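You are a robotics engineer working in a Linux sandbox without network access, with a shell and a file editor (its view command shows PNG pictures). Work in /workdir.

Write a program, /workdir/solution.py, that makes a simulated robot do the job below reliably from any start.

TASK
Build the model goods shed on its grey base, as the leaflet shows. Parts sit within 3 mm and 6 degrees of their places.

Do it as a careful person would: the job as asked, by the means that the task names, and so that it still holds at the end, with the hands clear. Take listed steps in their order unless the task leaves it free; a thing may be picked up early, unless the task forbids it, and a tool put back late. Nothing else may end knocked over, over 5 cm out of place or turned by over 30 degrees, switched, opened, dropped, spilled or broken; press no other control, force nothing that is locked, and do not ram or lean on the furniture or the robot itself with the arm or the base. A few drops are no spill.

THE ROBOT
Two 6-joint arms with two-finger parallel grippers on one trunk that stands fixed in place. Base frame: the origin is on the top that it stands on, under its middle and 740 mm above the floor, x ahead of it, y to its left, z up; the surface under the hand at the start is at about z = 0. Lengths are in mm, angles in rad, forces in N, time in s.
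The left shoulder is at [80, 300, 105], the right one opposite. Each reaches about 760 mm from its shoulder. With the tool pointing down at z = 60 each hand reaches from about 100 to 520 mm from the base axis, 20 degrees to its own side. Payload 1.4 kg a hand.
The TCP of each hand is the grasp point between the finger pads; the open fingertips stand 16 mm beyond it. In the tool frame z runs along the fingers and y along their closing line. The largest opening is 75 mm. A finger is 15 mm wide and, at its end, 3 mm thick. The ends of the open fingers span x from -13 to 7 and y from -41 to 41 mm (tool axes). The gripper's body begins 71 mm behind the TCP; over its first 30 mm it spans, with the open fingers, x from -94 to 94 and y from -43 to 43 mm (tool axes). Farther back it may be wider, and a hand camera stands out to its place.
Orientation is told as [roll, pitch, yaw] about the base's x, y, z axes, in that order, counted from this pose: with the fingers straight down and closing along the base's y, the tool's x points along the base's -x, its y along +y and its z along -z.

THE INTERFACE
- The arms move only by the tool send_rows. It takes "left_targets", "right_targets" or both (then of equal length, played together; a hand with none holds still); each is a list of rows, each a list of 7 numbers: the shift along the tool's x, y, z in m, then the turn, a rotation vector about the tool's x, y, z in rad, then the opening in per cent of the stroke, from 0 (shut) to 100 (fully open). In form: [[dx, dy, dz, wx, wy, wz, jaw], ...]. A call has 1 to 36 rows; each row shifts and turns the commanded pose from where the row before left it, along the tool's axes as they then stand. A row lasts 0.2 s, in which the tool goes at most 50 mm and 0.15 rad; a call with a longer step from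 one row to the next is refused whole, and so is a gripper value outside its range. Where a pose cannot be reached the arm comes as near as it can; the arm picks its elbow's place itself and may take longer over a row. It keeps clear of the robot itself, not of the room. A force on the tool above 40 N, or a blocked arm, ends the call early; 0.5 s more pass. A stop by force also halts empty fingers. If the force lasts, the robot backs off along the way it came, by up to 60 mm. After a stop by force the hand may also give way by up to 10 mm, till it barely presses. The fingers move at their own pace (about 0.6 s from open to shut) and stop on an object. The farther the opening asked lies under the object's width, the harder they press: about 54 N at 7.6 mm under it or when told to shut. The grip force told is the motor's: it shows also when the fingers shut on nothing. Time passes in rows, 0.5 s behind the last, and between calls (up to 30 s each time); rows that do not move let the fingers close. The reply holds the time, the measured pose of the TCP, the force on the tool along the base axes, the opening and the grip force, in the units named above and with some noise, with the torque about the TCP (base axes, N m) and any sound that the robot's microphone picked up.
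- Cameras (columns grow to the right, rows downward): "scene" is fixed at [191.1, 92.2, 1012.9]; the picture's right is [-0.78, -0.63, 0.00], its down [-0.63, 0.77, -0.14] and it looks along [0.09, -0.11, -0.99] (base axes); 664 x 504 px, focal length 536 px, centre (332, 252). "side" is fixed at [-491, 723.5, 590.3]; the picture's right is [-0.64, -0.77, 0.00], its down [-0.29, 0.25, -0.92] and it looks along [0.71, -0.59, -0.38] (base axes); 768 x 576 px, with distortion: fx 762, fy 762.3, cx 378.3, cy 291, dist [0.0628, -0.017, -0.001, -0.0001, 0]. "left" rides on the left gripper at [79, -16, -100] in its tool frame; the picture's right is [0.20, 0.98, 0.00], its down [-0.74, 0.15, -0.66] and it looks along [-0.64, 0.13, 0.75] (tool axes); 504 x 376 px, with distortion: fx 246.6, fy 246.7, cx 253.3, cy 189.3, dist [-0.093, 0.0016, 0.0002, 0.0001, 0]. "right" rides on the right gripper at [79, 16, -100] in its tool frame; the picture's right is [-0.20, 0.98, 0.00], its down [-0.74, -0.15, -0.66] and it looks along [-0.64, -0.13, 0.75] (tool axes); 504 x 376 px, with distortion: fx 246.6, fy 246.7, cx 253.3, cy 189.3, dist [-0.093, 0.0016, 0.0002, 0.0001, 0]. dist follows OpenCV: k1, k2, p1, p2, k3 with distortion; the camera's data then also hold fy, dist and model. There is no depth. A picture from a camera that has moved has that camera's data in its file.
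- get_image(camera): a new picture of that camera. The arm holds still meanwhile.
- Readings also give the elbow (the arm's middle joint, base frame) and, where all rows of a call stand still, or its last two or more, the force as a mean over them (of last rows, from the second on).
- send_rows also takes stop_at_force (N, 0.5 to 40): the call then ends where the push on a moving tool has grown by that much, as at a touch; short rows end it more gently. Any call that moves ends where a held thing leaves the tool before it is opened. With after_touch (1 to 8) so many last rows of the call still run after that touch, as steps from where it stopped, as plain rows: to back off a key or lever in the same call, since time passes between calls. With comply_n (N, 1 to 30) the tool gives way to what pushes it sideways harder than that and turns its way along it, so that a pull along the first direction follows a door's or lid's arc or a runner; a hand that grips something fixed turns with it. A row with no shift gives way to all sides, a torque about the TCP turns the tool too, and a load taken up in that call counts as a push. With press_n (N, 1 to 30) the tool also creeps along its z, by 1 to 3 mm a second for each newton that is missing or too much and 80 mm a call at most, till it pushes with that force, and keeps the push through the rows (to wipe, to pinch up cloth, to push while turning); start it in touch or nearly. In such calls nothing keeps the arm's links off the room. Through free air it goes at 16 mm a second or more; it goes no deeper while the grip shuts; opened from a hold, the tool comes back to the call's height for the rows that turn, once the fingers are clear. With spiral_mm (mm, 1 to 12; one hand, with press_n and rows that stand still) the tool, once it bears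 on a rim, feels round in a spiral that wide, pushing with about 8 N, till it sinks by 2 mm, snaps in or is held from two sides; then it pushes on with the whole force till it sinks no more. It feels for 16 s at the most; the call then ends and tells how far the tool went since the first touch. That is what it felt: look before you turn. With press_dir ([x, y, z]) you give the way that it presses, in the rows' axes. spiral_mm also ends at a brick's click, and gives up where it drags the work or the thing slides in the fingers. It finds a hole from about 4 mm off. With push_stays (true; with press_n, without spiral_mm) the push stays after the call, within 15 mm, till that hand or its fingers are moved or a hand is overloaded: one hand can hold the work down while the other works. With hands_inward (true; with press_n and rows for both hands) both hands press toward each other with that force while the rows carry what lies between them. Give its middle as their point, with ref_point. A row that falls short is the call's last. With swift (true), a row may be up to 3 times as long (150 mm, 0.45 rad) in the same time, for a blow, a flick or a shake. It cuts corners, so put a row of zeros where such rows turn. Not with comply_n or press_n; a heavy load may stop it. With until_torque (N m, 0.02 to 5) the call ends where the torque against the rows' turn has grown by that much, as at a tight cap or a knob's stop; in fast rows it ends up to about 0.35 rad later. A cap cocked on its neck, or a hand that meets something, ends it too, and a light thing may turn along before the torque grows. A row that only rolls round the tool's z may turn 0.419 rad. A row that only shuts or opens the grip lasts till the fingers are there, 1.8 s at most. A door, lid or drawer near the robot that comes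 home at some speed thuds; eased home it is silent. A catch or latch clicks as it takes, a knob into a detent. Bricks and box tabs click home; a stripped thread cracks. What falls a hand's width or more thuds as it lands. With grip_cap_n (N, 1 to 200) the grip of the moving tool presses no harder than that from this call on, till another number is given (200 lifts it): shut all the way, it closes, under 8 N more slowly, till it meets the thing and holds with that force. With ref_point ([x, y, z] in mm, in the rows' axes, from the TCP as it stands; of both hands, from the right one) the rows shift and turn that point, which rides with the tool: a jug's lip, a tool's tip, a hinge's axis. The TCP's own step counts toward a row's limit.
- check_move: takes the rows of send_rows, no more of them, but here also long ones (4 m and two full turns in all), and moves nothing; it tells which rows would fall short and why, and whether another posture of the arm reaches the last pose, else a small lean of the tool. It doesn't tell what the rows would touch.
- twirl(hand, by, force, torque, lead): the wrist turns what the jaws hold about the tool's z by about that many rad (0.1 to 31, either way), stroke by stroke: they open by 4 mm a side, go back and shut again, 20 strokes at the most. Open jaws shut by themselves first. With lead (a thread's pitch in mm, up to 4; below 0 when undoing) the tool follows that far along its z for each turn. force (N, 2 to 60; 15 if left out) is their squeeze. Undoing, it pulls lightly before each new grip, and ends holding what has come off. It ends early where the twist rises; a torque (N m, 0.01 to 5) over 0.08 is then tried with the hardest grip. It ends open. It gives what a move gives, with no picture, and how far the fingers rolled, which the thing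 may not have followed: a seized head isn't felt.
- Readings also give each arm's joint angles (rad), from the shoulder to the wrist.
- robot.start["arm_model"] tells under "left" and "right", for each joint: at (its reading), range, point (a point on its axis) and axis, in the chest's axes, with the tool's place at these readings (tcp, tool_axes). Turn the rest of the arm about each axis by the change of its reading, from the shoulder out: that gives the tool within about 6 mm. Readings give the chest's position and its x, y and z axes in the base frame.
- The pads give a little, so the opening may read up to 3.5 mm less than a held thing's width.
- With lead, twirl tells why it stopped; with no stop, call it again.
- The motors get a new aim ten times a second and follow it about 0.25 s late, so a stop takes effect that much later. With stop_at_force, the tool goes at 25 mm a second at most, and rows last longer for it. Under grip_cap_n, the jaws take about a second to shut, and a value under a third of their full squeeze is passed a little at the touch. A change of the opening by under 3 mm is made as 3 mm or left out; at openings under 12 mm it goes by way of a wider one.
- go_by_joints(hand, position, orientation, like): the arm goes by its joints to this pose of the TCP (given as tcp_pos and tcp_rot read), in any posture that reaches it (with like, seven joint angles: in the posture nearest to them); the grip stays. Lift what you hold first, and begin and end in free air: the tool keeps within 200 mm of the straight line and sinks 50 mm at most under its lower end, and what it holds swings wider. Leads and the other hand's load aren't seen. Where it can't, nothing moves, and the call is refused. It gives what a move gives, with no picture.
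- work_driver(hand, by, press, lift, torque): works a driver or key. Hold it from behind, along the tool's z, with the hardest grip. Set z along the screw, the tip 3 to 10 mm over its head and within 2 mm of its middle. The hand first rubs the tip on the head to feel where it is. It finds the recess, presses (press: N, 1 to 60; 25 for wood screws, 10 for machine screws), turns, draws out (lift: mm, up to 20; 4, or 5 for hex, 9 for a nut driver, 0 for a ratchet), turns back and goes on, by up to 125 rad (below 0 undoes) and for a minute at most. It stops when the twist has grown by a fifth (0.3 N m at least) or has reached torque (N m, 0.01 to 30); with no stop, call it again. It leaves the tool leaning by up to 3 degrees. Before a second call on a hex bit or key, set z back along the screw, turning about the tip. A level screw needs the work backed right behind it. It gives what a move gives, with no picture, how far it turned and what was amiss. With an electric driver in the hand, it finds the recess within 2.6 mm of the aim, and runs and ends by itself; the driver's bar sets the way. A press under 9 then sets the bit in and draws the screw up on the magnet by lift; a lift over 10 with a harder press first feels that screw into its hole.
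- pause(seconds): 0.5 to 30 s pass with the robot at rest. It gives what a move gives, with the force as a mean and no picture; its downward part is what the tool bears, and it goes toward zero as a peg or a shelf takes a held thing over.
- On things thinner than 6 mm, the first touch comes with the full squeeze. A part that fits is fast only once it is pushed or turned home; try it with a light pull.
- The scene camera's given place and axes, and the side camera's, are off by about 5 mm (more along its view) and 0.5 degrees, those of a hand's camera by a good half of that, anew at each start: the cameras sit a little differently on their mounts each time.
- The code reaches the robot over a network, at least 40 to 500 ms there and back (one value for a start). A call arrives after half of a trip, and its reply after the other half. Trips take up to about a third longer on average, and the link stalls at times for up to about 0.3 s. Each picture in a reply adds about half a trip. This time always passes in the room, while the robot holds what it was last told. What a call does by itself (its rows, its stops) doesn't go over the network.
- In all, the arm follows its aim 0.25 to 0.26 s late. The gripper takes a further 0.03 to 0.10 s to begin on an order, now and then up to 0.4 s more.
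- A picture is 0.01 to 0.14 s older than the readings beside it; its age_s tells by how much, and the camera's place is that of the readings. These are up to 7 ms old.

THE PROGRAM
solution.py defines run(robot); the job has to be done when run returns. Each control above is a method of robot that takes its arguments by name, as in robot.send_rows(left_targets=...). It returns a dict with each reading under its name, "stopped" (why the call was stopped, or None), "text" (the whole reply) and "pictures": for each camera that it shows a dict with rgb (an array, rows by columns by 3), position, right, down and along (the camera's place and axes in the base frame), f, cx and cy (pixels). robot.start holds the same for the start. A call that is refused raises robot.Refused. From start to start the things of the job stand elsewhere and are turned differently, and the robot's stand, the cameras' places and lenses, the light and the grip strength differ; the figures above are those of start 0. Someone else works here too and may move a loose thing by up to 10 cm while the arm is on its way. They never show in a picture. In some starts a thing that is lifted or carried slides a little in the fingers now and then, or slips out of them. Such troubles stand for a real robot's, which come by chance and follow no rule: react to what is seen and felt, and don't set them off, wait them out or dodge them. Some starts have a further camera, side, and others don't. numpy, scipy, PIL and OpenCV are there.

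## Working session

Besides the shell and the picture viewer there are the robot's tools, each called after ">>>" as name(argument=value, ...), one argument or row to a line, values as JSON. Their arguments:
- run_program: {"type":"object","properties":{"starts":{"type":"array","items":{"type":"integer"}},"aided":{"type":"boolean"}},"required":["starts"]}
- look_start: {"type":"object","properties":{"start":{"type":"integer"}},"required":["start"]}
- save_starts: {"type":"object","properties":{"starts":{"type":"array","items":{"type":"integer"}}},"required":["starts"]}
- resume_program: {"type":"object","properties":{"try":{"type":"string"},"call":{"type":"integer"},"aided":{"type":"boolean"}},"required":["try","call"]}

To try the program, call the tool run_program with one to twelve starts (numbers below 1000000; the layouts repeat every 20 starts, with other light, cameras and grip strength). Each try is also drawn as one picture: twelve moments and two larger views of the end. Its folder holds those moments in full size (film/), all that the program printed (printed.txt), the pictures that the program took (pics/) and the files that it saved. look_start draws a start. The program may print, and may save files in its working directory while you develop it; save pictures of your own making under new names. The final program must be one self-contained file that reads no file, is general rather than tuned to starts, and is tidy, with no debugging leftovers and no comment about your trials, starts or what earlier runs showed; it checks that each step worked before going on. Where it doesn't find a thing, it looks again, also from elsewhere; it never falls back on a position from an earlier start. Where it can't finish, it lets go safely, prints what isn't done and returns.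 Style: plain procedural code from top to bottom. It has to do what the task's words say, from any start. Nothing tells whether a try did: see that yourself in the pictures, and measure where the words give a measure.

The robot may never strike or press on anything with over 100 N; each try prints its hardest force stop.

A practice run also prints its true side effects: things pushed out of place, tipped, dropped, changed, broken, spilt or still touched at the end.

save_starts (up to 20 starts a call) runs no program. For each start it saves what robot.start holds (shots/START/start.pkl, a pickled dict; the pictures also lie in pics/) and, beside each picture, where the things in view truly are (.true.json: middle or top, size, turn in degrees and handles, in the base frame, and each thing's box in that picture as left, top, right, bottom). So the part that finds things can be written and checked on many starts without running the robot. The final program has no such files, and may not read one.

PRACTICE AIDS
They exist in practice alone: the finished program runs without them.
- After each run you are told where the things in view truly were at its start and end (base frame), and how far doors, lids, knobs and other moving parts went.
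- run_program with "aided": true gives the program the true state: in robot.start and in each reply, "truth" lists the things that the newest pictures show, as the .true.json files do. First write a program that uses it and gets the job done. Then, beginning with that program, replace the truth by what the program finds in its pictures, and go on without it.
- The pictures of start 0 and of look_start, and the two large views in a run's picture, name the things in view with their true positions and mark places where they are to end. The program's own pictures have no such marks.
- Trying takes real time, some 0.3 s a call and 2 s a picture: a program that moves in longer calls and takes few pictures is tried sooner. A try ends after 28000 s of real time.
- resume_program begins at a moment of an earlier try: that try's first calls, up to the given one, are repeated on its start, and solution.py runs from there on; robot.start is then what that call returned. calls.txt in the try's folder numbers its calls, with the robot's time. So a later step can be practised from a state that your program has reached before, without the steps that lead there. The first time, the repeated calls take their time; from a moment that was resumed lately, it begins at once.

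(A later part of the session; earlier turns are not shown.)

```bash
cd /workdir/dev; cat src/e_vision.py src/h_find.py
```

```text
# ---------------------------------------------------------------- pictures and rays

POINT_DOUBT, LINE_DOUBT = 0.55, 0.2  # pixels
TONE_AXES = np.array([[0.58, 0.58, 0.58], [2.13, -2.13, 0], [1.23, 1.23, -2.46]], np.float32).T
GAMMA = 1.7  # on this scale of brightness a blurred edge is steepest where it truly lies
MODEL_DOUBT = spread(0.08, 0.08, 0.08, 0.05, 0.05, 0.05)


def camera_pose(picture):
    left, _, right = np.linalg.svd(np.c_[picture["right"], picture["down"], picture["along"]])
    return pose(left @ right, picture["position"])


def make_view(name, picture):
    rgb = picture["rgb"].astype(np.float32)
    return {"camera": name, "rgb": rgb, "size": np.array(rgb.shape[1::-1]), "slopes": {},
            "focal": np.array([picture["f"], picture.get("fy", picture["f"])]),
            "centre": np.array([picture["cx"], picture["cy"]]),
            "dist": np.array(picture.get("dist", np.zeros(5)), float)}


def distort(view, xy):
    k1, k2, p1, p2, k3 = view["dist"]
    x, y = xy[..., 0], xy[..., 1]
    r2 = np.minimum(x * x + y * y, 3.0)
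    gain = 1 + r2 * (k1 + r2 * (k2 + r2 * k3))
    return np.stack([x * gain + 2 * p1 * x * y + p2 * (r2 + 2 * x * x),
                     y * gain + 2 * p2 * x * y + p1 * (r2 + 2 * y * y)], -1)


def project(view, points):
    """The pixels of points that are given in the camera's axes."""
    return distort(view, points[..., :2] / np.maximum(points[..., 2:], 1.0)) * view["focal"] + view["centre"]


def rays(view, pixels):
    """The directions, in the camera's axes and with z = 1, of these pixels."""
    wanted = (pixels - view["centre"]) / view["focal"]
    xy = wanted.copy()
    for _ in range(12):
        xy += wanted - distort(view, xy)
    return np.concatenate([xy, np.ones_like(xy[..., :1])], -1)


def cast(C, directions, names):
    """What rays from the camera pose C meet first: depth, index into names, usual colour, and colours in light and in shade."""
    count = len(directions)
    falling = directions @ C[2, :3]
    depth = np.where(falling < -1e-3, (-0.3 - C[2, 3]) / np.minimum(falling, -1e-3), 1e4)
    owner, paint, upward = np.full(count, -1), np.zeros(count, int), np.ones(count)
    for index, name in enumerate(names):
        form, T = FRAMES[name]["form"], where(name)
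        local = inverse(T) @ C
        origin, ways = local[:3, 3], directions @ local[:3, :3].T + 1e-9
        a, b = (form["low"] - 0.1 - origin) / ways, (form["high"] + 0.1 - origin) / ways
        enter, leave = np.minimum(a, b).max(1), np.maximum(a, b).min(1)
        near = np.flatnonzero((enter < leave) & (leave > 0) & (enter < depth))
        if not len(near):
            continue
        normals = form["planes"][..., :3]
        rate = (ways[near] @ normals.reshape(-1, 3).T).reshape(len(near), *normals.shape[:2]) + 1e-12
        reach = -(normals @ origin + form["planes"][..., 3]) / rate
        entering = np.where(rate < 0, reach, -1e9)
        enter = entering.max(2)
        enter[(enter > np.where(rate > 0, reach, 1e9).min(2)) | (enter < 0)] = 1e9
        first, each = enter.argmin(1), np.arange(len(near))
        hit = enter[each, first] < depth[near]
        face, chosen = entering[each, first].argmax(1)[hit], near[hit]
        depth[chosen], owner[chosen] = enter[each, first][hit], index
        paint[chosen] = form["paints"][first[hit]]
        upward[chosen] = normals[first[hit], face] @ T[2, :3]
    lit = np.clip(upward * 2, 0, 2).round()[:, None] / 2
    return depth, owner, PAINT_COLOURS[paint, 0] * lit + PAINT_COLOURS[paint, 1] * (1 - lit), PAINT_COLOURS[paint]


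def tone(rgb):
    """Colours as brightness and two hues, on a scale where a step is the same in light and shade."""
    return np.log(rgb + 25.0) @ TONE_AXES


def bare_table(points):
    """Whether the table at these points is free of other people's work."""
    if "mat" not in FRAMES:
        return np.ones(len(points), bool)
    ahead, aside, _ = (points - where("mat")[:3, 3]).T
    return ((np.abs(aside) < 350) | (ahead < -175)) & (points[:, 0] > -30) & (points[:, 0] < 800)


def expected_edges(view, names, spacing=3.0):
    """The edge points of these things that the camera should see, with the colours on either side."""
    C, everything = where(view["camera"]), things()
    found = []
    for index, name in enumerate(names):
        strewn, T = FRAMES[name]["form"]["strewn"], inverse(C) @ where(name)
        seen = apply(T, strewn[:, :3])
        pixels = project(view, seen)
        along = project(view, seen + 0.5 * strewn[:, 3:6] @ T[:3, :3].T) - pixels
        keep = (seen[:, 2] > 15) & (pixels > 3).all(1) & (pixels < view["size"] - 4).all(1)
        keep &= length(along) * seen[:, 2] > 0.08 * view["focal"][0]
        found.append(np.c_[np.full(len(seen), index), strewn[:, :3], seen, pixels, unit(along)[:, ::-1] * (1, -1), strewn[:, 6]][keep])
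    found = np.concatenate(found)
    cells = np.c_[found[:, 0], found[:, 7:9] // spacing, found[:, 6] // 4, np.abs(found[:, 9]) // 0.25]
    found = found[np.unique(cells.astype(int) @ [10 ** 11, 10 ** 8, 10 ** 5, 10, 1], return_index=True)[1]]
    found = found[cast(C, found[:, 4:7] / found[:, 6:7], everything)[0] > found[:, 6] - 0.4]
    pixels, across = found[:, 7:9], found[:, 9:11]
    steps = np.array([-2.2, -0.15, 0.15, 2.2])[:, None, None]
    directions = rays(view, (pixels + steps * across).reshape(-1, 2))
    depth, owner, colour, extremes = cast(C, directions, everything)
    unknown = (owner < 0) & (depth > np.tile(found[:, 6], 4) + 80) & ~bare_table(apply(C, directions * depth[:, None]))
    owner, colour, extremes = owner.reshape(4, -1), colour.reshape(4, -1, 3), extremes.reshape(4, -1, 2, 3)
    jumps = length(np.diff(colour, axis=0))
    own = np.array([everything.index(name) for name in names])[found[:, 0].astype(int)]
    shaded = np.where((owner == own)[..., None], extremes[:, :, 1], colour)
    changes = np.stack([tone(each[2]) - tone(each[1]) for each in (colour, extremes[:, :, 0], shaded)], 1)
    changes = np.where(length(changes)[..., None] > 0.25, changes, changes[:, :1])
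    keep = (length(changes[:, 0]) > 0.6) & (jumps[1] > 2.5 * np.maximum(jumps[0], jumps[2])) & (owner[1:3] == own).any(0)
    keep &= ~unknown.reshape(4, -1).any(0)
    _, line, crowd = np.unique(found[keep, 0] * 1e4 + found[keep, 11], return_inverse=True, return_counts=True)
    return {"names": names, "index": found[keep, 0].astype(int), "points": found[keep, 1:4],
            "doubt": np.sqrt(POINT_DOUBT ** 2 + crowd[line] * LINE_DOUBT ** 2),
            "across": across[keep], "changes": changes[keep].astype(np.float32)}


def edge_pixels(view, edges):
    """The pixels of the edge points, and how they move with small nudges of their things."""
    names, each = edges["names"], np.arange(len(edges["index"]))
    T = np.array([where(name, view["camera"]) for name in names])[edges["index"]]
    seen = apply(T, edges["points"][:, None])[:, 0]
    pixels = project(view, seen)
    shifts = np.stack([(project(view, seen + 0.01 * T[:, :3, k]) - pixels) / 0.01 for k in range(3)], -1)
    moves = np.zeros((len(each), len(names), 2, 6))
    moves[each, edges["index"]] = np.concatenate([shifts, np.cross(edges["points"][:, None], shifts)], -1)
    return pixels, moves.transpose(0, 2, 1, 3).reshape(len(each), 2, 6 * len(names))


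def freedom(view, names):
    """How far these things may be off in the picture, as a root of their covariance, and the
    step of the map that goes with each of its columns."""
    A = np.concatenate([rates(name, view["camera"]) for name in names])
    root = np.linalg.cholesky(A @ COV @ A.T + np.kron(np.eye(len(names)), MODEL_DOUBT))
    return A, root, COV @ np.linalg.solve(root, A).T


def sample(image, pixels):
    pixels = pixels.astype(np.float32)
    return cv2.remap(image, pixels[..., 0], pixels[..., 1], cv2.INTER_LINEAR, borderMode=cv2.BORDER_REPLICATE)


def slopes(view, blur):
    """The change of tone along x and y over about four blur widths."""
    if blur not in view["slopes"]:
        soft = cv2.GaussianBlur(tone(view["rgb"]), (0, 0), blur)
        view["slopes"][blur] = [cv2.Sobel(soft, cv2.CV_32F, dx, 1 - dx, scale=np.hypot(blur, 1.2) * 2.5 / 8) for dx in (1, 0)]
    return view["slopes"][blur]


def likeness(change, wanted):
    """From 0 to 1: how well changes of tone match the wanted ones in direction and size."""
    size = length(wanted)
    along = (change * wanted).sum(-1) / size
    aside = np.maximum((change * change).sum(-1) - along * along, 0)
    return np.clip(along / np.maximum(0.6 * size, 0.36), 0, 1) / (1 + aside / (0.2 + 0.12 * along * along))


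def search(view, names):
    """The step of the map, within its doubt, that brings these things roughly onto the picture."""
    edges = expected_edges(view, names, 5.0)
    if len(edges["index"]) < 8:
        return np.zeros(len(COV))
    weights = 1 / np.sqrt(np.bincount(edges["index"])[edges["index"]] + 30.0)
    some = RANDOM.choice(len(weights), min(len(weights), 220), replace=False, p=weights / weights.sum())
    edges = {key: value if key == "names" else value[some] for key, value in edges.items()}
    pixels, moves = edge_pixels(view, edges)
    _, root, steps = freedom(view, names)
    moves = moves.reshape(-1, len(root)) @ root
    _, sizes, axes = np.linalg.svd(moves / np.sqrt(len(pixels)), full_matrices=False)
    axes, sizes = axes[sizes > 0.25], sizes[sizes > 0.25]
    if not (sizes > 0.8).any():
        return np.zeros(len(COV))
    moves, wanted = moves @ axes.T, edges["changes"][:, 0]
    across = edges["across"].astype(np.float32)
    tries = RANDOM.normal(size=(1200, len(sizes))) * np.where(np.arange(len(sizes)) < 3, 1.3, 0.6)
    tries[0] = 0
    for blur in (4.0, 4.0, 2.5, 2.5, 1.5, 1.5, 1.0):
        if blur > 1.5 and blur > 0.8 * sizes[0]:
            continue
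        spots = pixels + (tries @ moves.T).reshape(len(tries), -1, 2)
        dx, dy = slopes(view, blur)
        change = sample(dx, spots) * across[:, :1] + sample(dy, spots) * across[:, 1:]
        score = likeness(change, wanted).mean(1) - 0.004 * (tries ** 2).sum(1)
        best = tries[np.argsort(-score)[:12]]
        tries = np.repeat(best, 30, axis=0)
        tries += RANDOM.normal(size=tries.shape) * np.minimum(0.55 * blur / sizes, 0.6)
        tries[::30] = best
    return steps @ axes.T @ best[0]


def measure(view, edges, pixels, reach):
    """For each edge point, how far across it the picture's own edge lies, and how alike that is."""
    across, steps = edges["across"], np.arange(-reach - 2, reach + 2.1, 0.5)
    spots = pixels[:, None] + steps[:, None] * across[:, None]
    along = across[:, None, ::-1] * (1, -1)
    line = sum(sample(view["rgb"], spots + k * along) for k in (-1.3, 0, 1.3)) / 3
    tones, line = tone(line), (line / 255) ** GAMMA
    alike = likeness((tones[:, 8:] - tones[:, :-8])[:, None], edges["changes"][:, :, None]).max(1)
    rise, way = line[:, 4:] + line[:, 3:-1] - line[:, 1:-3] - line[:, :-4], unit(line[:, 8:] - line[:, :-8])
    before, middle, after = [(rise[:, k:k + way.shape[1]] * way).sum(2) for k in (1, 2, 3)]
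    worth = alike * ((middle >= before) & (middle > after))
    worth *= np.clip(middle / ((middle * alike).max(1, keepdims=True) + 1e-4), 0, 1) ** 0.5
    steps, each = steps[4:-4], np.arange(len(pixels))
    k = (worth * np.exp(-0.5 * (steps / (0.6 * reach)) ** 2)).argmax(1)
    between = 0.5 * (before - after)[each, k] / np.minimum((before - 2 * middle + after)[each, k], -1e-3)
    return steps[k] + 0.5 * np.clip(between, -1, 1), worth[each, k]


def agreement(view, name):
    """From 0 to 1: how closely the edges of a thing lie on the picture's, with short edges weighing as much as long ones."""
    edges = expected_edges(view, [name])
    if len(edges["index"]) < 12:
        return 0.0
    misses, worth = measure(view, edges, edge_pixels(view, edges)[0], 2.5)
    return np.average(np.minimum(2 * worth, 1) * np.exp(-0.5 * (misses / 0.8) ** 2), weights=edges["doubt"] ** -2)


def resemblance(view, name):
    """From -1 to 1: how well the pattern on a thing goes with the picture's, whatever the light."""
    C, names = where(view["camera"]), things()
    pixels = project(view, apply(where(name, view["camera"]), FRAMES[name]["form"]["outline"]))
    low, high = np.clip([pixels.min(0) - 2, pixels.max(0) + 3], (0, 0), view["size"]).astype(int)
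    grid = pixel_grid(low, high, 1)
    if min(grid.shape[:2]) < 5:
        return 0.0
    _, owner, colours, _ = cast(C, rays(view, grid.reshape(-1, 2)), names)
    inside = cv2.erode((owner == names.index(name)).reshape(grid.shape[:2]).astype(np.float32), np.ones((3, 3)))

    def pattern(rgb):
        fine, coarse = [cv2.GaussianBlur(tone(rgb) * inside[..., None], (0, 0), blur) / (cv2.GaussianBlur(inside, (0, 0), blur)[..., None] + 1e-6)
                        for blur in (0.8, 5.0)]
        return unit((fine - coarse)[inside > 0].ravel())

    return pattern(view["rgb"][low[1]:high[1], low[0]:high[0]]) @ pattern(colours.reshape(*inside.shape, 3))


def fit(view, names):
    """Corrects the map till the edges of these things lie on the picture's.

    Returns, for each thing, how many edge points should show and which share of them does.
    """
    before, done = remember(), search(view, names)
    correct(done)
    for reach, softness in ((5.0, 1.5), (3.5, 0.8), (2.5, 0.5)):
        edges = expected_edges(view, names)
        if not len(edges["index"]):
            recall(before)
            return {name: (0, 0.0) for name in names}
        pixels, moves = edge_pixels(view, edges)
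        misses, worth = measure(view, edges, pixels, reach)
        A, root, steps = freedom(view, names)
        moves = np.einsum("nc,nck->nk", edges["across"], moves)
        wanted, moves = misses + moves @ (A @ done), moves @ root
        for width in softness * np.array([3, 2, 1.4, 1, 1]):
            weights = (worth / edges["doubt"] / (1 + (misses / width) ** 2)) ** 2
            known = np.eye(len(root)) + (moves.T * weights) @ moves
            best = np.linalg.solve(known, moves.T @ (weights * wanted))
            misses = wanted - moves @ best
        correct(steps @ best - done)
        done = steps @ best
    COV[:] -= steps @ (np.eye(len(root)) - np.linalg.inv(known)) @ steps.T
    counts = np.bincount(edges["index"], minlength=len(names))
    shown = np.bincount(edges["index"], (np.abs(misses) < 1.0) & (worth > 0.3), len(names))
    return dict(zip(names, zip(counts, shown / np.maximum(counts, 1))))


# ---------------------------------------------------------------- finding things

WORK_AREA = np.array([(0.0, -760.0), (660.0, 760.0)])
COLOUR_DOUBT = np.array([0.7, 0.28, 0.28], np.float32)


def mismatch(tones, wanted):
    """From 0 to about 2: how unlike these tones are."""
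    return 0.5 * np.log1p(np.square((tones - wanted) / COLOUR_DOUBT).sum(-1))


def pixel_grid(low, high, stride):
    """The middles of the squares of stride by stride pixels, from the low square up to the high one."""
    return (np.stack(np.meshgrid(np.arange(low[0], high[0]), np.arange(low[1], high[1])), -1) + 0.5) * stride - 0.5


def exposed(colours, gain):
    """The tones that usual colours get in a picture with this gain for red, green and blue."""
    return tone(np.minimum((colours + 25.0) * gain - 25, 255)).astype(np.float32)


def colour_gain(rgb, choices):
    """The gain under which most pixels show their colour of one of the choices, and each choice shows."""
    def worth(gain):
        return sum(np.exp(-4 * mismatch(tone(rgb), exposed(colours, gain))).sum() ** 0.5 for colours in choices)

    best = max(np.concatenate([((rgb + 25) / (colours + 25))[::len(rgb) // 40 + 1] for colours in choices]), key=worth)
    for size in (0.06, 0.03):
        best = max([best, *best * np.exp(RANDOM.normal(0, size, (25, 1)) + RANDOM.normal(0, size / 4, (25, 3)))], key=worth)
    return best


def compare(view, names, stride):
    """The picture's tones, how badly these things explain them, how high those stand there, and the colour gain."""
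    C, size = where(view["camera"]), view["size"] // stride
    directions = rays(view, pixel_grid((0, 0), size, stride).reshape(-1, 2))
    depth, _, colours, _ = cast(C, directions, names)
    points = apply(C, directions * depth[:, None])
    rgb = cv2.resize(view["rgb"][:size[1] * stride, :size[0] * stride], size, interpolation=cv2.INTER_AREA)
    inside = np.flatnonzero(((points[:, :2] > WORK_AREA[0]) & (points[:, :2] < WORK_AREA[1])).all(1))
    some = RANDOM.choice(inside, 3000) if len(inside) else np.arange(len(points))
    choices = [colours[some]] if "mat" in names else [colours[some], np.array(PAINTS["mat"][0])]
    gain = colour_gain(rgb.reshape(-1, 3)[some], choices)
    tones = tone(rgb)
    return (tones, mismatch(tones, exposed(colours, gain).reshape(tones.shape)), points[:, 2].reshape(tones.shape[:2])), gain


def slide(view, name, compared, gain, stride, reach):
    """Slides the likeness of a thing over the picture by up to so many squares.

    Returns how much better, up to 1, it explains the picture at its best, and the shift on the table to there.
    """
    C, names = where(view["camera"]), family(name)
    outline = np.concatenate([apply(where(other), FRAMES[other]["form"]["outline"]) for other in names])
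    pixels = np.clip(project(view, apply(inverse(C), outline)), -0.2 * view["size"], 1.2 * view["size"]) / stride
    low, high = pixels.min(0).astype(int) - 5, pixels.max(0).astype(int) + 7
    grid = pixel_grid(low, high, stride)
    _, owner, colour, _ = cast(C, rays(view, grid.reshape(-1, 2)), names)
    inside = (owner >= 0).reshape(grid.shape[:2]).astype(np.float32)
    rim = cv2.dilate(inside, np.ones((11, 11))) - cv2.dilate(inside, np.ones((5, 5)))
    rows, columns = [np.arange(low[k] - reach, high[k] + reach) for k in (1, 0)]
    tones, miss, height = [image[np.ix_(rows.clip(0, len(image) - 1), columns.clip(0, image.shape[1] - 1))] for image in compared]
    shown = (height < outline[:, 2].max()) * np.outer(rows == rows.clip(0, len(compared[1]) - 1), columns == columns.clip(0, compared[1].shape[1] - 1))
    score = -(name != "leaflet") * 0.7 * cv2.matchTemplate(miss * shown, rim, cv2.TM_CCORR) / rim.sum()
    _, firsts, shade = np.unique(colour @ (1, 512, 512 ** 2) * (owner >= 0), return_index=True, return_inverse=True)
    for k in range(1, len(firsts)):
        better = (miss - mismatch(tones, exposed(colour[firsts[k]], gain))) * shown
        score += cv2.matchTemplate(better, (shade == k).reshape(inside.shape).astype(np.float32), cv2.TM_CCORR) / inside.sum()
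    _, best, _, spot = cv2.minMaxLoc(score)
    middle = outline.mean(0)
    way = C[:3, :3] @ rays(view, project(view, apply(inverse(C), [middle]))[0] + (np.array(spot) - reach) * stride)
    return best, C[:3, 3] + way * (middle[2] - C[2, 3]) / way[2] - middle


def candidates(view, name, span, area):
    """The poses, with scores and the best first, in which the picture may show a thing that stands
    upright within this area, turned by up to this angle either way."""
    frame, C, kept = FRAMES[name], where(view["camera"]), FRAMES[name]["T"]
    size = (frame["form"]["high"] - frame["form"]["low"])[:2]
    pixel = C[2, 3] / view["focal"][0]
    stride, cell = int(np.sqrt(size.prod()) / pixel / 35) + 1, 0.09 * C[2, 3] + 0.1 * size.max()
    others = [other for other in things() if other not in family(name)]
    compared, gain = compare(view, others, stride)
    taken = hulls_of(set(others) - {"mat"}) + FIXTURES["trunk"] + FIXTURES["columns"]
    cells = np.stack(np.meshgrid(*[np.linspace(a, b, int((b - a) / cell) * 2 + 3)[1::2] for a, b in area.T], 0), -1).reshape(-1, 3)
    seen = apply(inverse(C), cells)
    cells = cells[(seen[:, 2] > 0.5 * length(seen)) & (np.abs(project(view, seen) / view["size"] - 0.5) < 0.56).all(1)]

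    def attempt(T, reach):
        frame["T"] = T
        score, shift = slide(view, name, compared, gain, stride, int(reach / pixel / stride) + 1)
        T = at(*shift) @ T
        free = score > 0 and (T[:2, 3] > area[0]).all() and (T[:2, 3] < area[1]).all() and gaps(apply(T, [frame["form"]["outline"].mean(0)]), 0, taken) > 0
        return score if free else -1.0, T

    step = 30 * DEG * min(1.0, (size.min() / size.max()) ** 0.5 * 1.2)
    yaws = np.linspace(-span, span, 2 * int(2 * span / step) + 3)[1::2]
    found = [max((attempt(at(*middle, yaw), 0.75 * cell) for yaw in yaws), key=first) for middle in cells]
    found = sorted(found, key=first, reverse=True)[:4]
    for turned in (0.33 * step, 0.11 * step):
        found = [max((attempt(pose(rotation((0, 0, k * turned)) @ T[:3, :3], T[:3, 3]), 0.15 * cell) for k in (-1, 0, 1)), key=first)
                 for _, T in found]
    frame["T"] = kept
    return sorted(found, key=first, reverse=True)


def first(pair):
    return pair[0]
```

```bash
cd /workdir/dev; cat src/f_arms.py src/g_plan.py
```

```text
# ---------------------------------------------------------------- the arms

HANDS = {"left": 1, "right": -1}
ARMS = {}
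FOOT = (60.0, 300.0, 105.0)
SHOULDER, UPPER_ARM, FOREARM, FOREARM_BEND, WRIST = 20.0, 264.0, 252.24, 0.2402, 74.1
DOWN = np.diag([-1.0, 1.0, -1.0, 1.0])
WRIST_TO_TCP = at(44.0, 0.0, 166.2)
LOWEST = np.array([-2.58, -1.536, 0.45, -1.536, -1.536, -2.059])
HIGHEST = np.array([2.58, 2.059, 3.054, 1.536, 1.536, 2.059])
FRICTION = np.array([0.005, 0.004, 0.014, 0.0095, 0.009, 0.009])  # how far each joint trails its aim
LOADED_FRICTION = np.array([0, 0.0128, 0, 0.013, 0.02, 0])  # and how much farther for each 300 mm of the hand's lever
STROKE = 75.0
ERROR_KINDS = {"zero": [0.02, 0.04, 0.04, 0.05, 0.04, 0.03],
               "sag": [1e-4, 0.008, 0.008, 0.012, 0.012, 1e-4],
               "play": [0.003, 1e-4, 1e-4, 0.001, 0.001, 0.001]}
UNMODELLED = spread(1.0, 1.0, 1.0, 0.25, 0.25, 0.25)
JITTER = spread(0.4, 0.4, 0.3, 0.08, 0.08, 0.08)


def links(q):
    """The poses of upper arm, forearm, wrist and TCP on the arm's foot, at these joint angles."""
    q = np.moveaxis(q, -1, 0)
    upper = turn("z", q[0]) @ at(x=SHOULDER) @ turn("y", q[1])
    fore = upper @ at(z=UPPER_ARM) @ turn("y", q[2] - FOREARM_BEND)
    wrist = fore @ at(z=FOREARM) @ turn("y", q[3] + FOREARM_BEND) @ at(z=WRIST) @ turn("y", -np.pi)
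    return upper, fore, wrist, wrist @ turn("x", q[4]) @ turn("z", q[5]) @ DOWN @ WRIST_TO_TCP


def joints_for(T):
    """The joint angles for these poses of the TCP on the arm's foot; nan where out of reach."""
    W = T @ inverse(WRIST_TO_TCP) @ DOWN
    heading = np.arctan2(W[..., 1, 3], W[..., 0, 3])
    M = turn("z", -heading) @ W
    pitch = np.arctan2(M[..., 0, 2], M[..., 2, 2]) + np.pi
    out, up = M[..., 0, 3] - SHOULDER - WRIST * np.sin(pitch), M[..., 2, 3] - WRIST * np.cos(pitch)
    cosine = (out ** 2 + up ** 2 - UPPER_ARM ** 2 - FOREARM ** 2) / (2 * UPPER_ARM * FOREARM)
    bend = np.arccos(np.where(np.abs(cosine) < 1, cosine, np.nan))
    shoulder = np.arctan2(out, up) - np.arctan2(FOREARM * np.sin(bend), UPPER_ARM + FOREARM * np.cos(bend))
    return np.stack([heading, shoulder, bend + FOREARM_BEND, pitch - shoulder - bend - FOREARM_BEND,
                     np.arcsin(np.clip(-M[..., 1, 2], -1, 1)), np.arctan2(M[..., 1, 0], M[..., 1, 1])], -1)


def jacobian(q):
    """The shift and turn of the TCP, in the tool's axes, for each joint's turn."""
    D = inverse(links(q)[3]) @ links(q + 1e-5 * np.eye(6))[3]
    return np.c_[D[:, :3, 3], D[:, 2, 1], D[:, 0, 2], D[:, 1, 0]].T / 1e-5


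def foot_of(hand):
    return at(FOOT[0], FOOT[1] * HANDS[hand], FOOT[2])


def joints_at(hand, T):
    """The true joint angles that bring the TCP to these poses of the map."""
    return joints_for(inverse(where(hand + " foot")) @ T @ inverse(FRAMES[hand]["T"]))


def error_sizes(q, side):
    """How strongly each kind of joint error acts: always, by the hand's lever, by the last move."""
    heights = apply(links(q + 1e-4 * np.eye(7, 6))[3], [(-30, 0, -110)])[:, 0, 2]
    return {"zero": np.ones(6), "sag": (heights[6] - heights[:6]) / 1e-4 / 300, "play": side}


def joint_errors(hand, q, side):
    """How far the joints truly are from their readings."""
    return sum(FRAMES[f"{hand} {kind}"]["errors"] * size for kind, size in error_sizes(q, side).items())


def place_arm(hand):
    """Sets the arm's frame by its readings and by what is known of their errors."""
    arm = ARMS[hand]
    arm["q"] = arm["read"] + joint_errors(hand, arm["read"], arm["side"])
    sizes, J = error_sizes(arm["read"], arm["side"]), jacobian(arm["q"])
    FRAMES[hand + " arm"].update(T=links(arm["q"])[3],
                                 gain=sum(J * size @ FRAMES[f"{hand} {kind}"]["gain"] for kind, size in sizes.items()))


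def room_in_joints(hand, q):
    """How far the joints stay inside their ranges, truly and by their readings."""
    read, lead = q - FRAMES[hand + " zero"]["errors"], FRICTION + 0.004
    room = np.minimum(np.minimum(q, read - lead) - LOWEST, HIGHEST - np.maximum(q, read + lead))
    return np.nan_to_num(room.min(-1), nan=-1.0)


def take_joints(hand, read):
    """Takes in new joint readings; what the error model misses fades as the posture changes."""
    arm, rows = ARMS[hand], FRAMES[hand]["rows"]
    way = length(read - arm["read"])
    if way > 0.003:
        kept = np.exp(-way / 0.8)
        FRAMES[hand]["T"] = nudge(kept * offset(np.eye(4), FRAMES[hand]["T"]))
        COV[rows, :] *= kept
        COV[:, rows] *= kept
        loosen(hand, (1 - kept ** 2) * UNMODELLED + JITTER)
    arm["read"] = read
    place_arm(hand)


def read_pose(reply, hand):
    turned = Rotation.from_euler("xyz", reply[hand + "_tcp_rot"]).as_matrix()
    return pose(turned, reply[hand + "_tcp_pos"]) @ DOWN


def take_readings(reply):
    for hand, arm in ARMS.items():
        take_joints(hand, joints_for(inverse(foot_of(hand)) @ read_pose(reply, hand)))
        arm["opening"] = reply[hand + "_opening"]
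        if arm["held"] and arm["opening"] < 0.7 * arm["width"] - 1.5:
            say("NOTE dropped", arm["held"], where(arm["held"])[:3, 3], reply["stopped"])
            hang(arm["held"], None)
            FRAMES[arm["held"]].update(absent=True, sure=False)
            arm["held"] = None
        for side in (-1, 1):
            put(f"{hand} finger {side}", at(y=side * arm["opening"] / 2), spread(0, 0.3, 0, 0, 0, 0), hand, FINGERS[side])


def enter_arms(start):
    for hand in HANDS:
        T = read_pose(start, hand)
        ARMS[hand] = {"read": joints_for(inverse(foot_of(hand)) @ T), "side": np.zeros(6), "bias": np.zeros(6), "band": FRICTION,
                      "jaw": STROKE, "held": None}
        for kind, sizes in ERROR_KINDS.items():
            put(f"{hand} {kind}", np.eye(4), np.diag(np.square(sizes)))
        put(hand + " foot", foot_of(hand), spread(20, 20, 20, 0.4, 0.4, 0))
        put(hand + " arm", np.eye(4), np.zeros((6, 6)), hand + " foot")
        put(hand, np.eye(4), UNMODELLED, hand + " arm")
        put(hand + " grip", np.eye(4), np.zeros((6, 6)), hand)
        put(hand + " camera", inverse(T) @ camera_pose(start["pictures"][hand]), spread(2.2, 2.2, 2.8, 0.3, 0.3, 0.3), hand)
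    take_readings(start)
    for hand in HANDS:
        settle(hand, where(hand), (6, 6, 6, 30, 30, 30))


# ---------------------------------------------------------------- moving

def set_aim(robot, hand):
    """Makes the pose that the arm reads its commanded pose, from which the next rows count."""
    arm = ARMS[hand]
    arm["aim"] = np.clip(arm["read"], LOWEST + 0.01, HIGHEST - 0.01)
    T = foot_of(hand) @ links(arm["aim"])[3] @ DOWN
    try:
        take_readings(robot.go_by_joints(hand=hand, position=T[:3, 3].tolist(),
                                         orientation=Rotation.from_matrix(T[:3, :3]).as_euler("xyz").tolist()))
    except robot.Refused:
        pass


def send_aims(robot, hand, aims, rest, **options):
    """Plays these joint aims as rows. False if the robot ended that early."""
    arm, rows = ARMS[hand], []
    jaw = float(np.clip(arm["jaw"] / STROKE, 0, 1) * 100)
    for aim in aims:
        T = links(np.linspace(arm["aim"], aim, 9))[3]
        count = int(max(max(length(step[:3]) / 42, length(step[3:]) / 0.13) for step in map(offset, T, T[1:])) * 8) + 1
        T = links(np.linspace(arm["aim"], aim, count + 1))[3]
        rows += [[*(step * (0.001, 0.001, 0.001, 1, 1, 1)).tolist(), jaw] for step in map(offset, T, T[1:])]
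        arm["aim"] = aim
    rows += [[0.0] * 6 + [jaw]] * rest
    for first in range(0, len(rows), 36):
        reply = robot.send_rows(**{hand + "_targets": rows[first:first + 36]}, **options)
        take_readings(reply)
        if reply["stopped"] or "out of reach" in reply["text"]:
            set_aim(robot, hand)
            return False
    return True


def friction(hand, q):
    return ARMS[hand]["band"] + LOADED_FRICTION * np.abs(error_sizes(q, 0)["sag"])


def aims_along(hand, path):
    """The aims that lead the true joints along a path: each leads its joint by the friction."""
    arm = ARMS[hand]
    here, aim, aims = arm["q"], arm["aim"], []
    for q in path:
        moves = np.abs(q - here) > 0.0015
        side, band = np.where(moves, np.sign(q - here), arm["side"]), friction(hand, q)
        lead = side * band + arm["bias"] - joint_errors(hand, q - arm["q"] + arm["read"], side)
        if (side != arm["side"]).any():
            aims.append(np.where(moves, here + lead - 0.15 * side * band, aim))
        here, aim, arm["side"] = np.where(moves, q, here), np.where(moves, q + lead, aim), side
        aims.append(aim)
    return np.clip(aims, LOWEST + 0.003, HIGHEST - 0.003)


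def follow(robot, hand, path, rest=3, free=True):
    """Leads the arm along a path of true joint angles; in free air, learns how far it trails."""
    arm = ARMS[hand]
    before = arm["read"]
    done = len(path) > 0 and not np.isnan(path).any() and send_aims(robot, hand, aims_along(hand, path), rest)
    if done and free and rest > 1:
        trailed = np.clip(arm["aim"] - arm["read"] - arm["side"] * friction(hand, arm["q"]) - arm["bias"], -0.008, 0.008)
        stuck = np.abs(arm["read"] - before) < 0.003
        arm["bias"] = arm["bias"] + np.where(stuck, 0.5 * (trailed * arm["side"] > 0), 0.2) * trailed
        arm["band"] = np.clip(arm["band"] + 0.08 * ~stuck * trailed * arm["side"], FRICTION - 0.003, FRICTION + 0.005)
    return done


def line(hand, A, B, step=12.0):
    """The joint angles along a straight line of the TCP, without its first pose."""
    way = offset(A, B)
    count = int(max(length(way[:3]) / step, length(way[3:]) / 0.08)) + 1
    return joints_at(hand, np.array([A @ nudge(way * k / count) for k in range(1, count + 1)]))


def go_straight(robot, hand, T, step=12.0, **options):
    return follow(robot, hand, line(hand, where(hand), T, step), **options)


def set_jaws(robot, hand, opening, **options):
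    ARMS[hand]["jaw"] = opening
    return send_aims(robot, hand, [], 2, **options)


# ---------------------------------------------------------------- keeping clear

def finger_balls():
    """Balls (x, y, z, radius) that fill the finger on the +y side, with its pad at y = 0."""
    heights, backs, thicknesses = np.array(FINGER_SECTIONS[::-1])[:, [0, 2, 4]].T
    balls = []
    for z in (13.5, 8, 1, -7, -16, -27, -40, -55, -72):
        radius = max(np.interp(z, heights, thicknesses) / 2, 2.0)
        front, back = 7.5 - radius, np.interp(z, heights, backs) + 0.7 * radius
        count = int((front - back) / max(8.0, 1.6 * radius)) + 2
        balls += [(x, radius, z, radius) for x in np.linspace(back, front, count)]
    return np.array(balls)


FINGER_BALLS = finger_balls()
BODY_BALLS = np.array([(x, y, -80, 22) for x in (-72, -44, -14) for y in (-25, 0, 25)]
                      + [(x, -6 - x / 8, -122 + x / 8, 10) for x in range(0, 70, 13)]
                      + [(-44, 0, -125, 32), (-44, 0, -166, 34), (85, -17, -109, 21)])
LINK_BALLS = [np.array(balls, float) for balls in (
    [(0, 0, z, 42) for z in (90, 150, 210, 264)],
    [(-30, 0, z, 40) for z in (40, 100, 160, 220)],
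    [(0, 0, WRIST, 42), (0, 0, 35, 36), (62, 0, 18, 40)])]
# The robot stops the arm about where these balls round the hand's body and each finger meet these round the arm's foot.
GUARDED_BODY = np.array([(98, -20, -108, 29), (88, -22, -59, 13), (-76, 25, -63, 41), (-76, -25, -63, 41)])
GUARDED_FINGER = np.array([(-14, -5, -54, 53), (-3, -6, 1, 34)])
GUARDED_FOOT = np.array([(2, 0, -12, 45), (-15, 0, -53, 48), (14, 66, -67, 15), (14, -66, -67, 15)])
FIXTURES = {}


def hand_balls(hand, openings):
    fingers = np.concatenate([FINGER_BALLS + (0, opening / 2, 0, 0) for opening in openings])
    return np.concatenate([fingers, fingers * (1, -1, 1, 1), BODY_BALLS * (1, HANDS[hand], 1, 1)])


def moved_hull(planes, T):
    normals = planes[:, :3] @ T[:3, :3].T
    return np.c_[normals, planes[:, 3] - normals @ T[:3, 3]]


def hulls_of(names):
    return [moved_hull(planes, where(name)) for name in names for planes in FRAMES[name]["form"]["hulls"]]


def obstacles(hand, skip=()):
    """The planes of the convex hulls that this arm must keep clear of, apart from these things. The table comes first."""
    fixed = [hull for name, hulls in FIXTURES.items() if name != hand for hull in hulls]
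    return fixed + hulls_of([name for name in scenery() if name not in ("mat", *skip)])


def gaps(centres, radii, hulls):
    """For each set of balls, the least gap to these hulls."""
    points = centres.reshape(-1, 3).T.astype(np.float32)
    least = np.full(points.shape[1], 1e3, np.float32)
    for planes in hulls:
        planes = planes.astype(np.float32)
        least = np.minimum(least, (planes[:, :3] @ points + planes[:, 3:]).max(0))
    return (least.reshape(centres.shape[:-1]) - radii).min(-1, initial=1e3)


def arm_balls(hand, q, balls):
    """The centres, at each of these joint angles, and the radii of these balls on the tool and of those on the links."""
    *arm, tool = [where(hand + " foot") @ T for T in links(q)]
    centres = [apply(T, some[:, :3]) for T, some in zip([tool @ FRAMES[hand]["T"], *arm], [balls, *LINK_BALLS])]
    return np.concatenate(centres, -2), np.concatenate([balls, *LINK_BALLS])[:, 3]


def guard_gap(hand, q, opening):
    """How far the arm is from being stopped. An overlap counts for little: the border is blurred, and trying is harmless."""
    finger = GUARDED_FINGER + (0, opening / 2, 0, 0)
    balls = np.concatenate([GUARDED_BODY * (1, HANDS[hand], 1, 1), finger, finger * (1, -1, 1, 1)])
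    centres = apply(links(q - FRAMES[hand + " zero"]["errors"])[3], balls[:, :3])
    gap = (length(centres[..., None, :] - GUARDED_FOOT[:, :3]) - balls[:, 3:] - GUARDED_FOOT[:, 3]).min((-1, -2)) - 4
    return np.maximum(gap, gap / 4)


def clearance(hand, q, openings, hulls, load=None):
    """The least gap, at each of these joint angles, between the room and the arm with its load,
    which is given as points in the tool's axes."""
    balls = hand_balls(hand, openings)
    if load is not None:
        balls = np.concatenate([np.c_[load, np.zeros(len(load))], balls])
    centres, radii = arm_balls(hand, q, balls)
    body = slice(len(balls) - len(BODY_BALLS), len(balls))
    upper_arm = centres[..., None, len(balls):len(balls) + 4, :]
    own = (length(centres[..., body, None, :] - upper_arm).min(-1) - 45 - radii[body]).min(-1)
    beyond_shoulder = np.arange(len(radii)) != len(balls)
    return np.minimum(np.minimum(own, guard_gap(hand, q, max(openings))), gaps(centres[..., beyond_shoulder, :], radii[beyond_shoulder], hulls))


def load_of(hand):
    name = ARMS[hand]["held"]
    return apply(where(name, hand), FRAMES[name]["form"]["outline"]) if name else None


def ways_out(q):
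    """Postures to pass next to this one: raised by more and more, or drawn back along the fingers."""
    back = joints_for(links(q)[3] @ at(z=-50))
    return [q - (0, lift, 0, 0, 0, 0) for lift in (0, 0.12, 0.25, 0.45)] + ([] if np.isnan(back).any() else [back])


def legs(corners):
    """About how far the hand goes from each of these postures to the next."""
    return length(np.diff(corners, axis=-2) * (330, 330, 330, 200, 200, 100)) + 1e-6


def postures_along(corners, ways):
    """The postures that lie so far along the legs between these corners."""
    sizes = legs(corners)[..., None, :]
    return corners[..., :1, :] + np.clip((ways[..., None] - np.cumsum(sizes, -1)) / sizes + 1, 0, 1) @ np.diff(corners, axis=-2)


def route(hand, goal):
    """Joint angles that lead to the goal, clear of the room but low with a load, and slowly at either end; None if none do."""
    start, hulls, load = ARMS[hand]["q"], obstacles(hand), load_of(hand)
    openings = [max(ARMS[hand]["opening"], ARMS[hand]["jaw"])]
    ends = clearance(hand, np.array([start, goal]), openings, hulls, load)
    tries, best = np.array(list(itertools.product([start], ways_out(start), ways_out(goal), [goal]))), None
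    for _ in range(12):
        total = legs(tries).sum(1)
        ways = total[:, None] * np.sin(np.linspace(0, np.pi / 2, 56)) ** 2
        q = postures_along(tries, ways)
        wanted = np.minimum(np.minimum(ends[0] + 0.25 * ways, ends[1] + 0.25 * (total[:, None] - ways)) - 2, 25)
        lack = ((wanted - clearance(hand, q, openings, hulls, load)) / (1 + np.maximum(wanted, 0) / 8)).max(1)
        heights = links(q)[3][..., 2, 3] * (load is not None)
        climb = heights.max(1) - heights[0, [0, -1]].max()
        cost = total + 2 * climb + 300 * np.maximum(lack, 0) + 1e4 * (room_in_joints(hand, tries[:, 1:3]).min(1) < -0.03)
        k = cost.argmin()
        if best is None or cost[k] < best[0]:
            best = cost[k], lack[k], climb[k], tries[k]
        if best[1] < 0.4 and best[2] < 50:
            break
        tries = np.repeat([best[3]], 24, axis=0)
        tries[:, 1:3] += RANDOM.normal(size=(24, 2, 6)) * (0.12, 0.15, 0.2, 0.2, 0.1, 0.2) * RANDOM.uniform(0.05, 1.3, (24, 2, 1))
    say("  carry" if load is not None else "  way", ARMS[hand]["held"], ends.round(), round(best[1], 1), round(best[2]))
    marks = np.cumsum(legs(best[3]))
    slowly = np.array([way for way in (4, 12, 25, 45, 70, 100) if way < marks[-1] / 2])
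    return postures_along(best[3], np.sort(np.r_[marks[:2], marks, slowly, marks[-1] - slowly])) if best[1] < 2.5 else None


def pass_through(robot, hand, goal):
    """Brings the arm to these joint angles, clear of the room; a move that ends early is planned anew."""
    for _ in range(3):
        set_aim(robot, hand)
        path = None if np.isnan(goal).any() else route(hand, goal)
        if path is not None and follow(robot, hand, path):
            return True
    return False


def park(robot, hand, heading=2.3):
    """Raises the arm and swings it out by this angle to its side, where it is out of the way."""
    parked = np.array([heading * HANDS[hand], -0.1, 1.4, 1.3, 0.0, 0.0])
    return np.abs(ARMS[hand]["q"] - parked).max() < 0.2 or pass_through(robot, hand, parked)


def travel(robot, hand, goal):
    return all(park(robot, other) for other in HANDS if other != hand) and pass_through(robot, hand, goal)


def enter_fixtures():
    """The table, the arms' columns and the trunk with its pole, which leans backward."""
    FIXTURES["table"] = [np.array([[0, 0, 1.0, -0.5]])]
    FIXTURES["trunk"] = [drum(52, (0, 110), "lead", sides=10)["planes"],
                         solid([(x - back, y, z) for x in (-30, 30) for y in (-30, 30) for back, z in ((0, 90), (190, 640))], "lead")["planes"]]
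    FIXTURES["columns"] = [moved_hull(part["planes"], at(FOOT[0], FOOT[1] * side)) for side in HANDS.values()
                           for part in (drum(45, (0, 140), "lead", sides=10), block(70, 204, (0, 8), "lead"))]
    for hand in HANDS:
        FIXTURES[hand] = [moved_hull(drum(75, (0, 430), "lead", sides=10)["planes"], at(*foot_of(hand)[:2, 3]))]
```

```bash
cd /workdir; for r in 028 029 030 031 032 033 034 035 036 038 039 041 042 046; do n=$(ls -d runs/${r}_* 2>/dev/null | wc -l); echo "run $r ($n): $(ls -d runs/${r}_* 2>/dev/null | sed 's/.*start//' | head -2 | tr '\n' ' ') $(grep -h 'NOTE dropped' runs/${r}_*/say.txt 2>/dev/null | sed 's/.*dropped //; s/  */ /g' | cut -c1-42 | tr '\n' ';' | cut -c1-330)"; done
```

```text
run 028 (10): 2000 2001  window 2 [405.45 216.7 59.16] stopped in r;roof [ 427.13 -295.88 100.47] stopped in r;
run 029 (1): 0  
run 030 (2): 2010 2025  
run 031 (4): 2013 2030  roof [ 424.84 -201.74 54.43] stopped in ro;
run 032 (10): 2011 2012  roof [ 416.51 -275.36 92.02] stopped in ro;
run 033 (1): 2011  
run 034 (1): 2011  
run 035 (1): 2011  
run 036 (1): 2011  
run 038 (1): 3008  
run 039 (1): 3008  gable 2 [496.24 -24.48 33.25] stopped in r;
run 041 (1): 10  
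run 042 (10): 4001 4006  
run 046 (10): 5001 5002  
```

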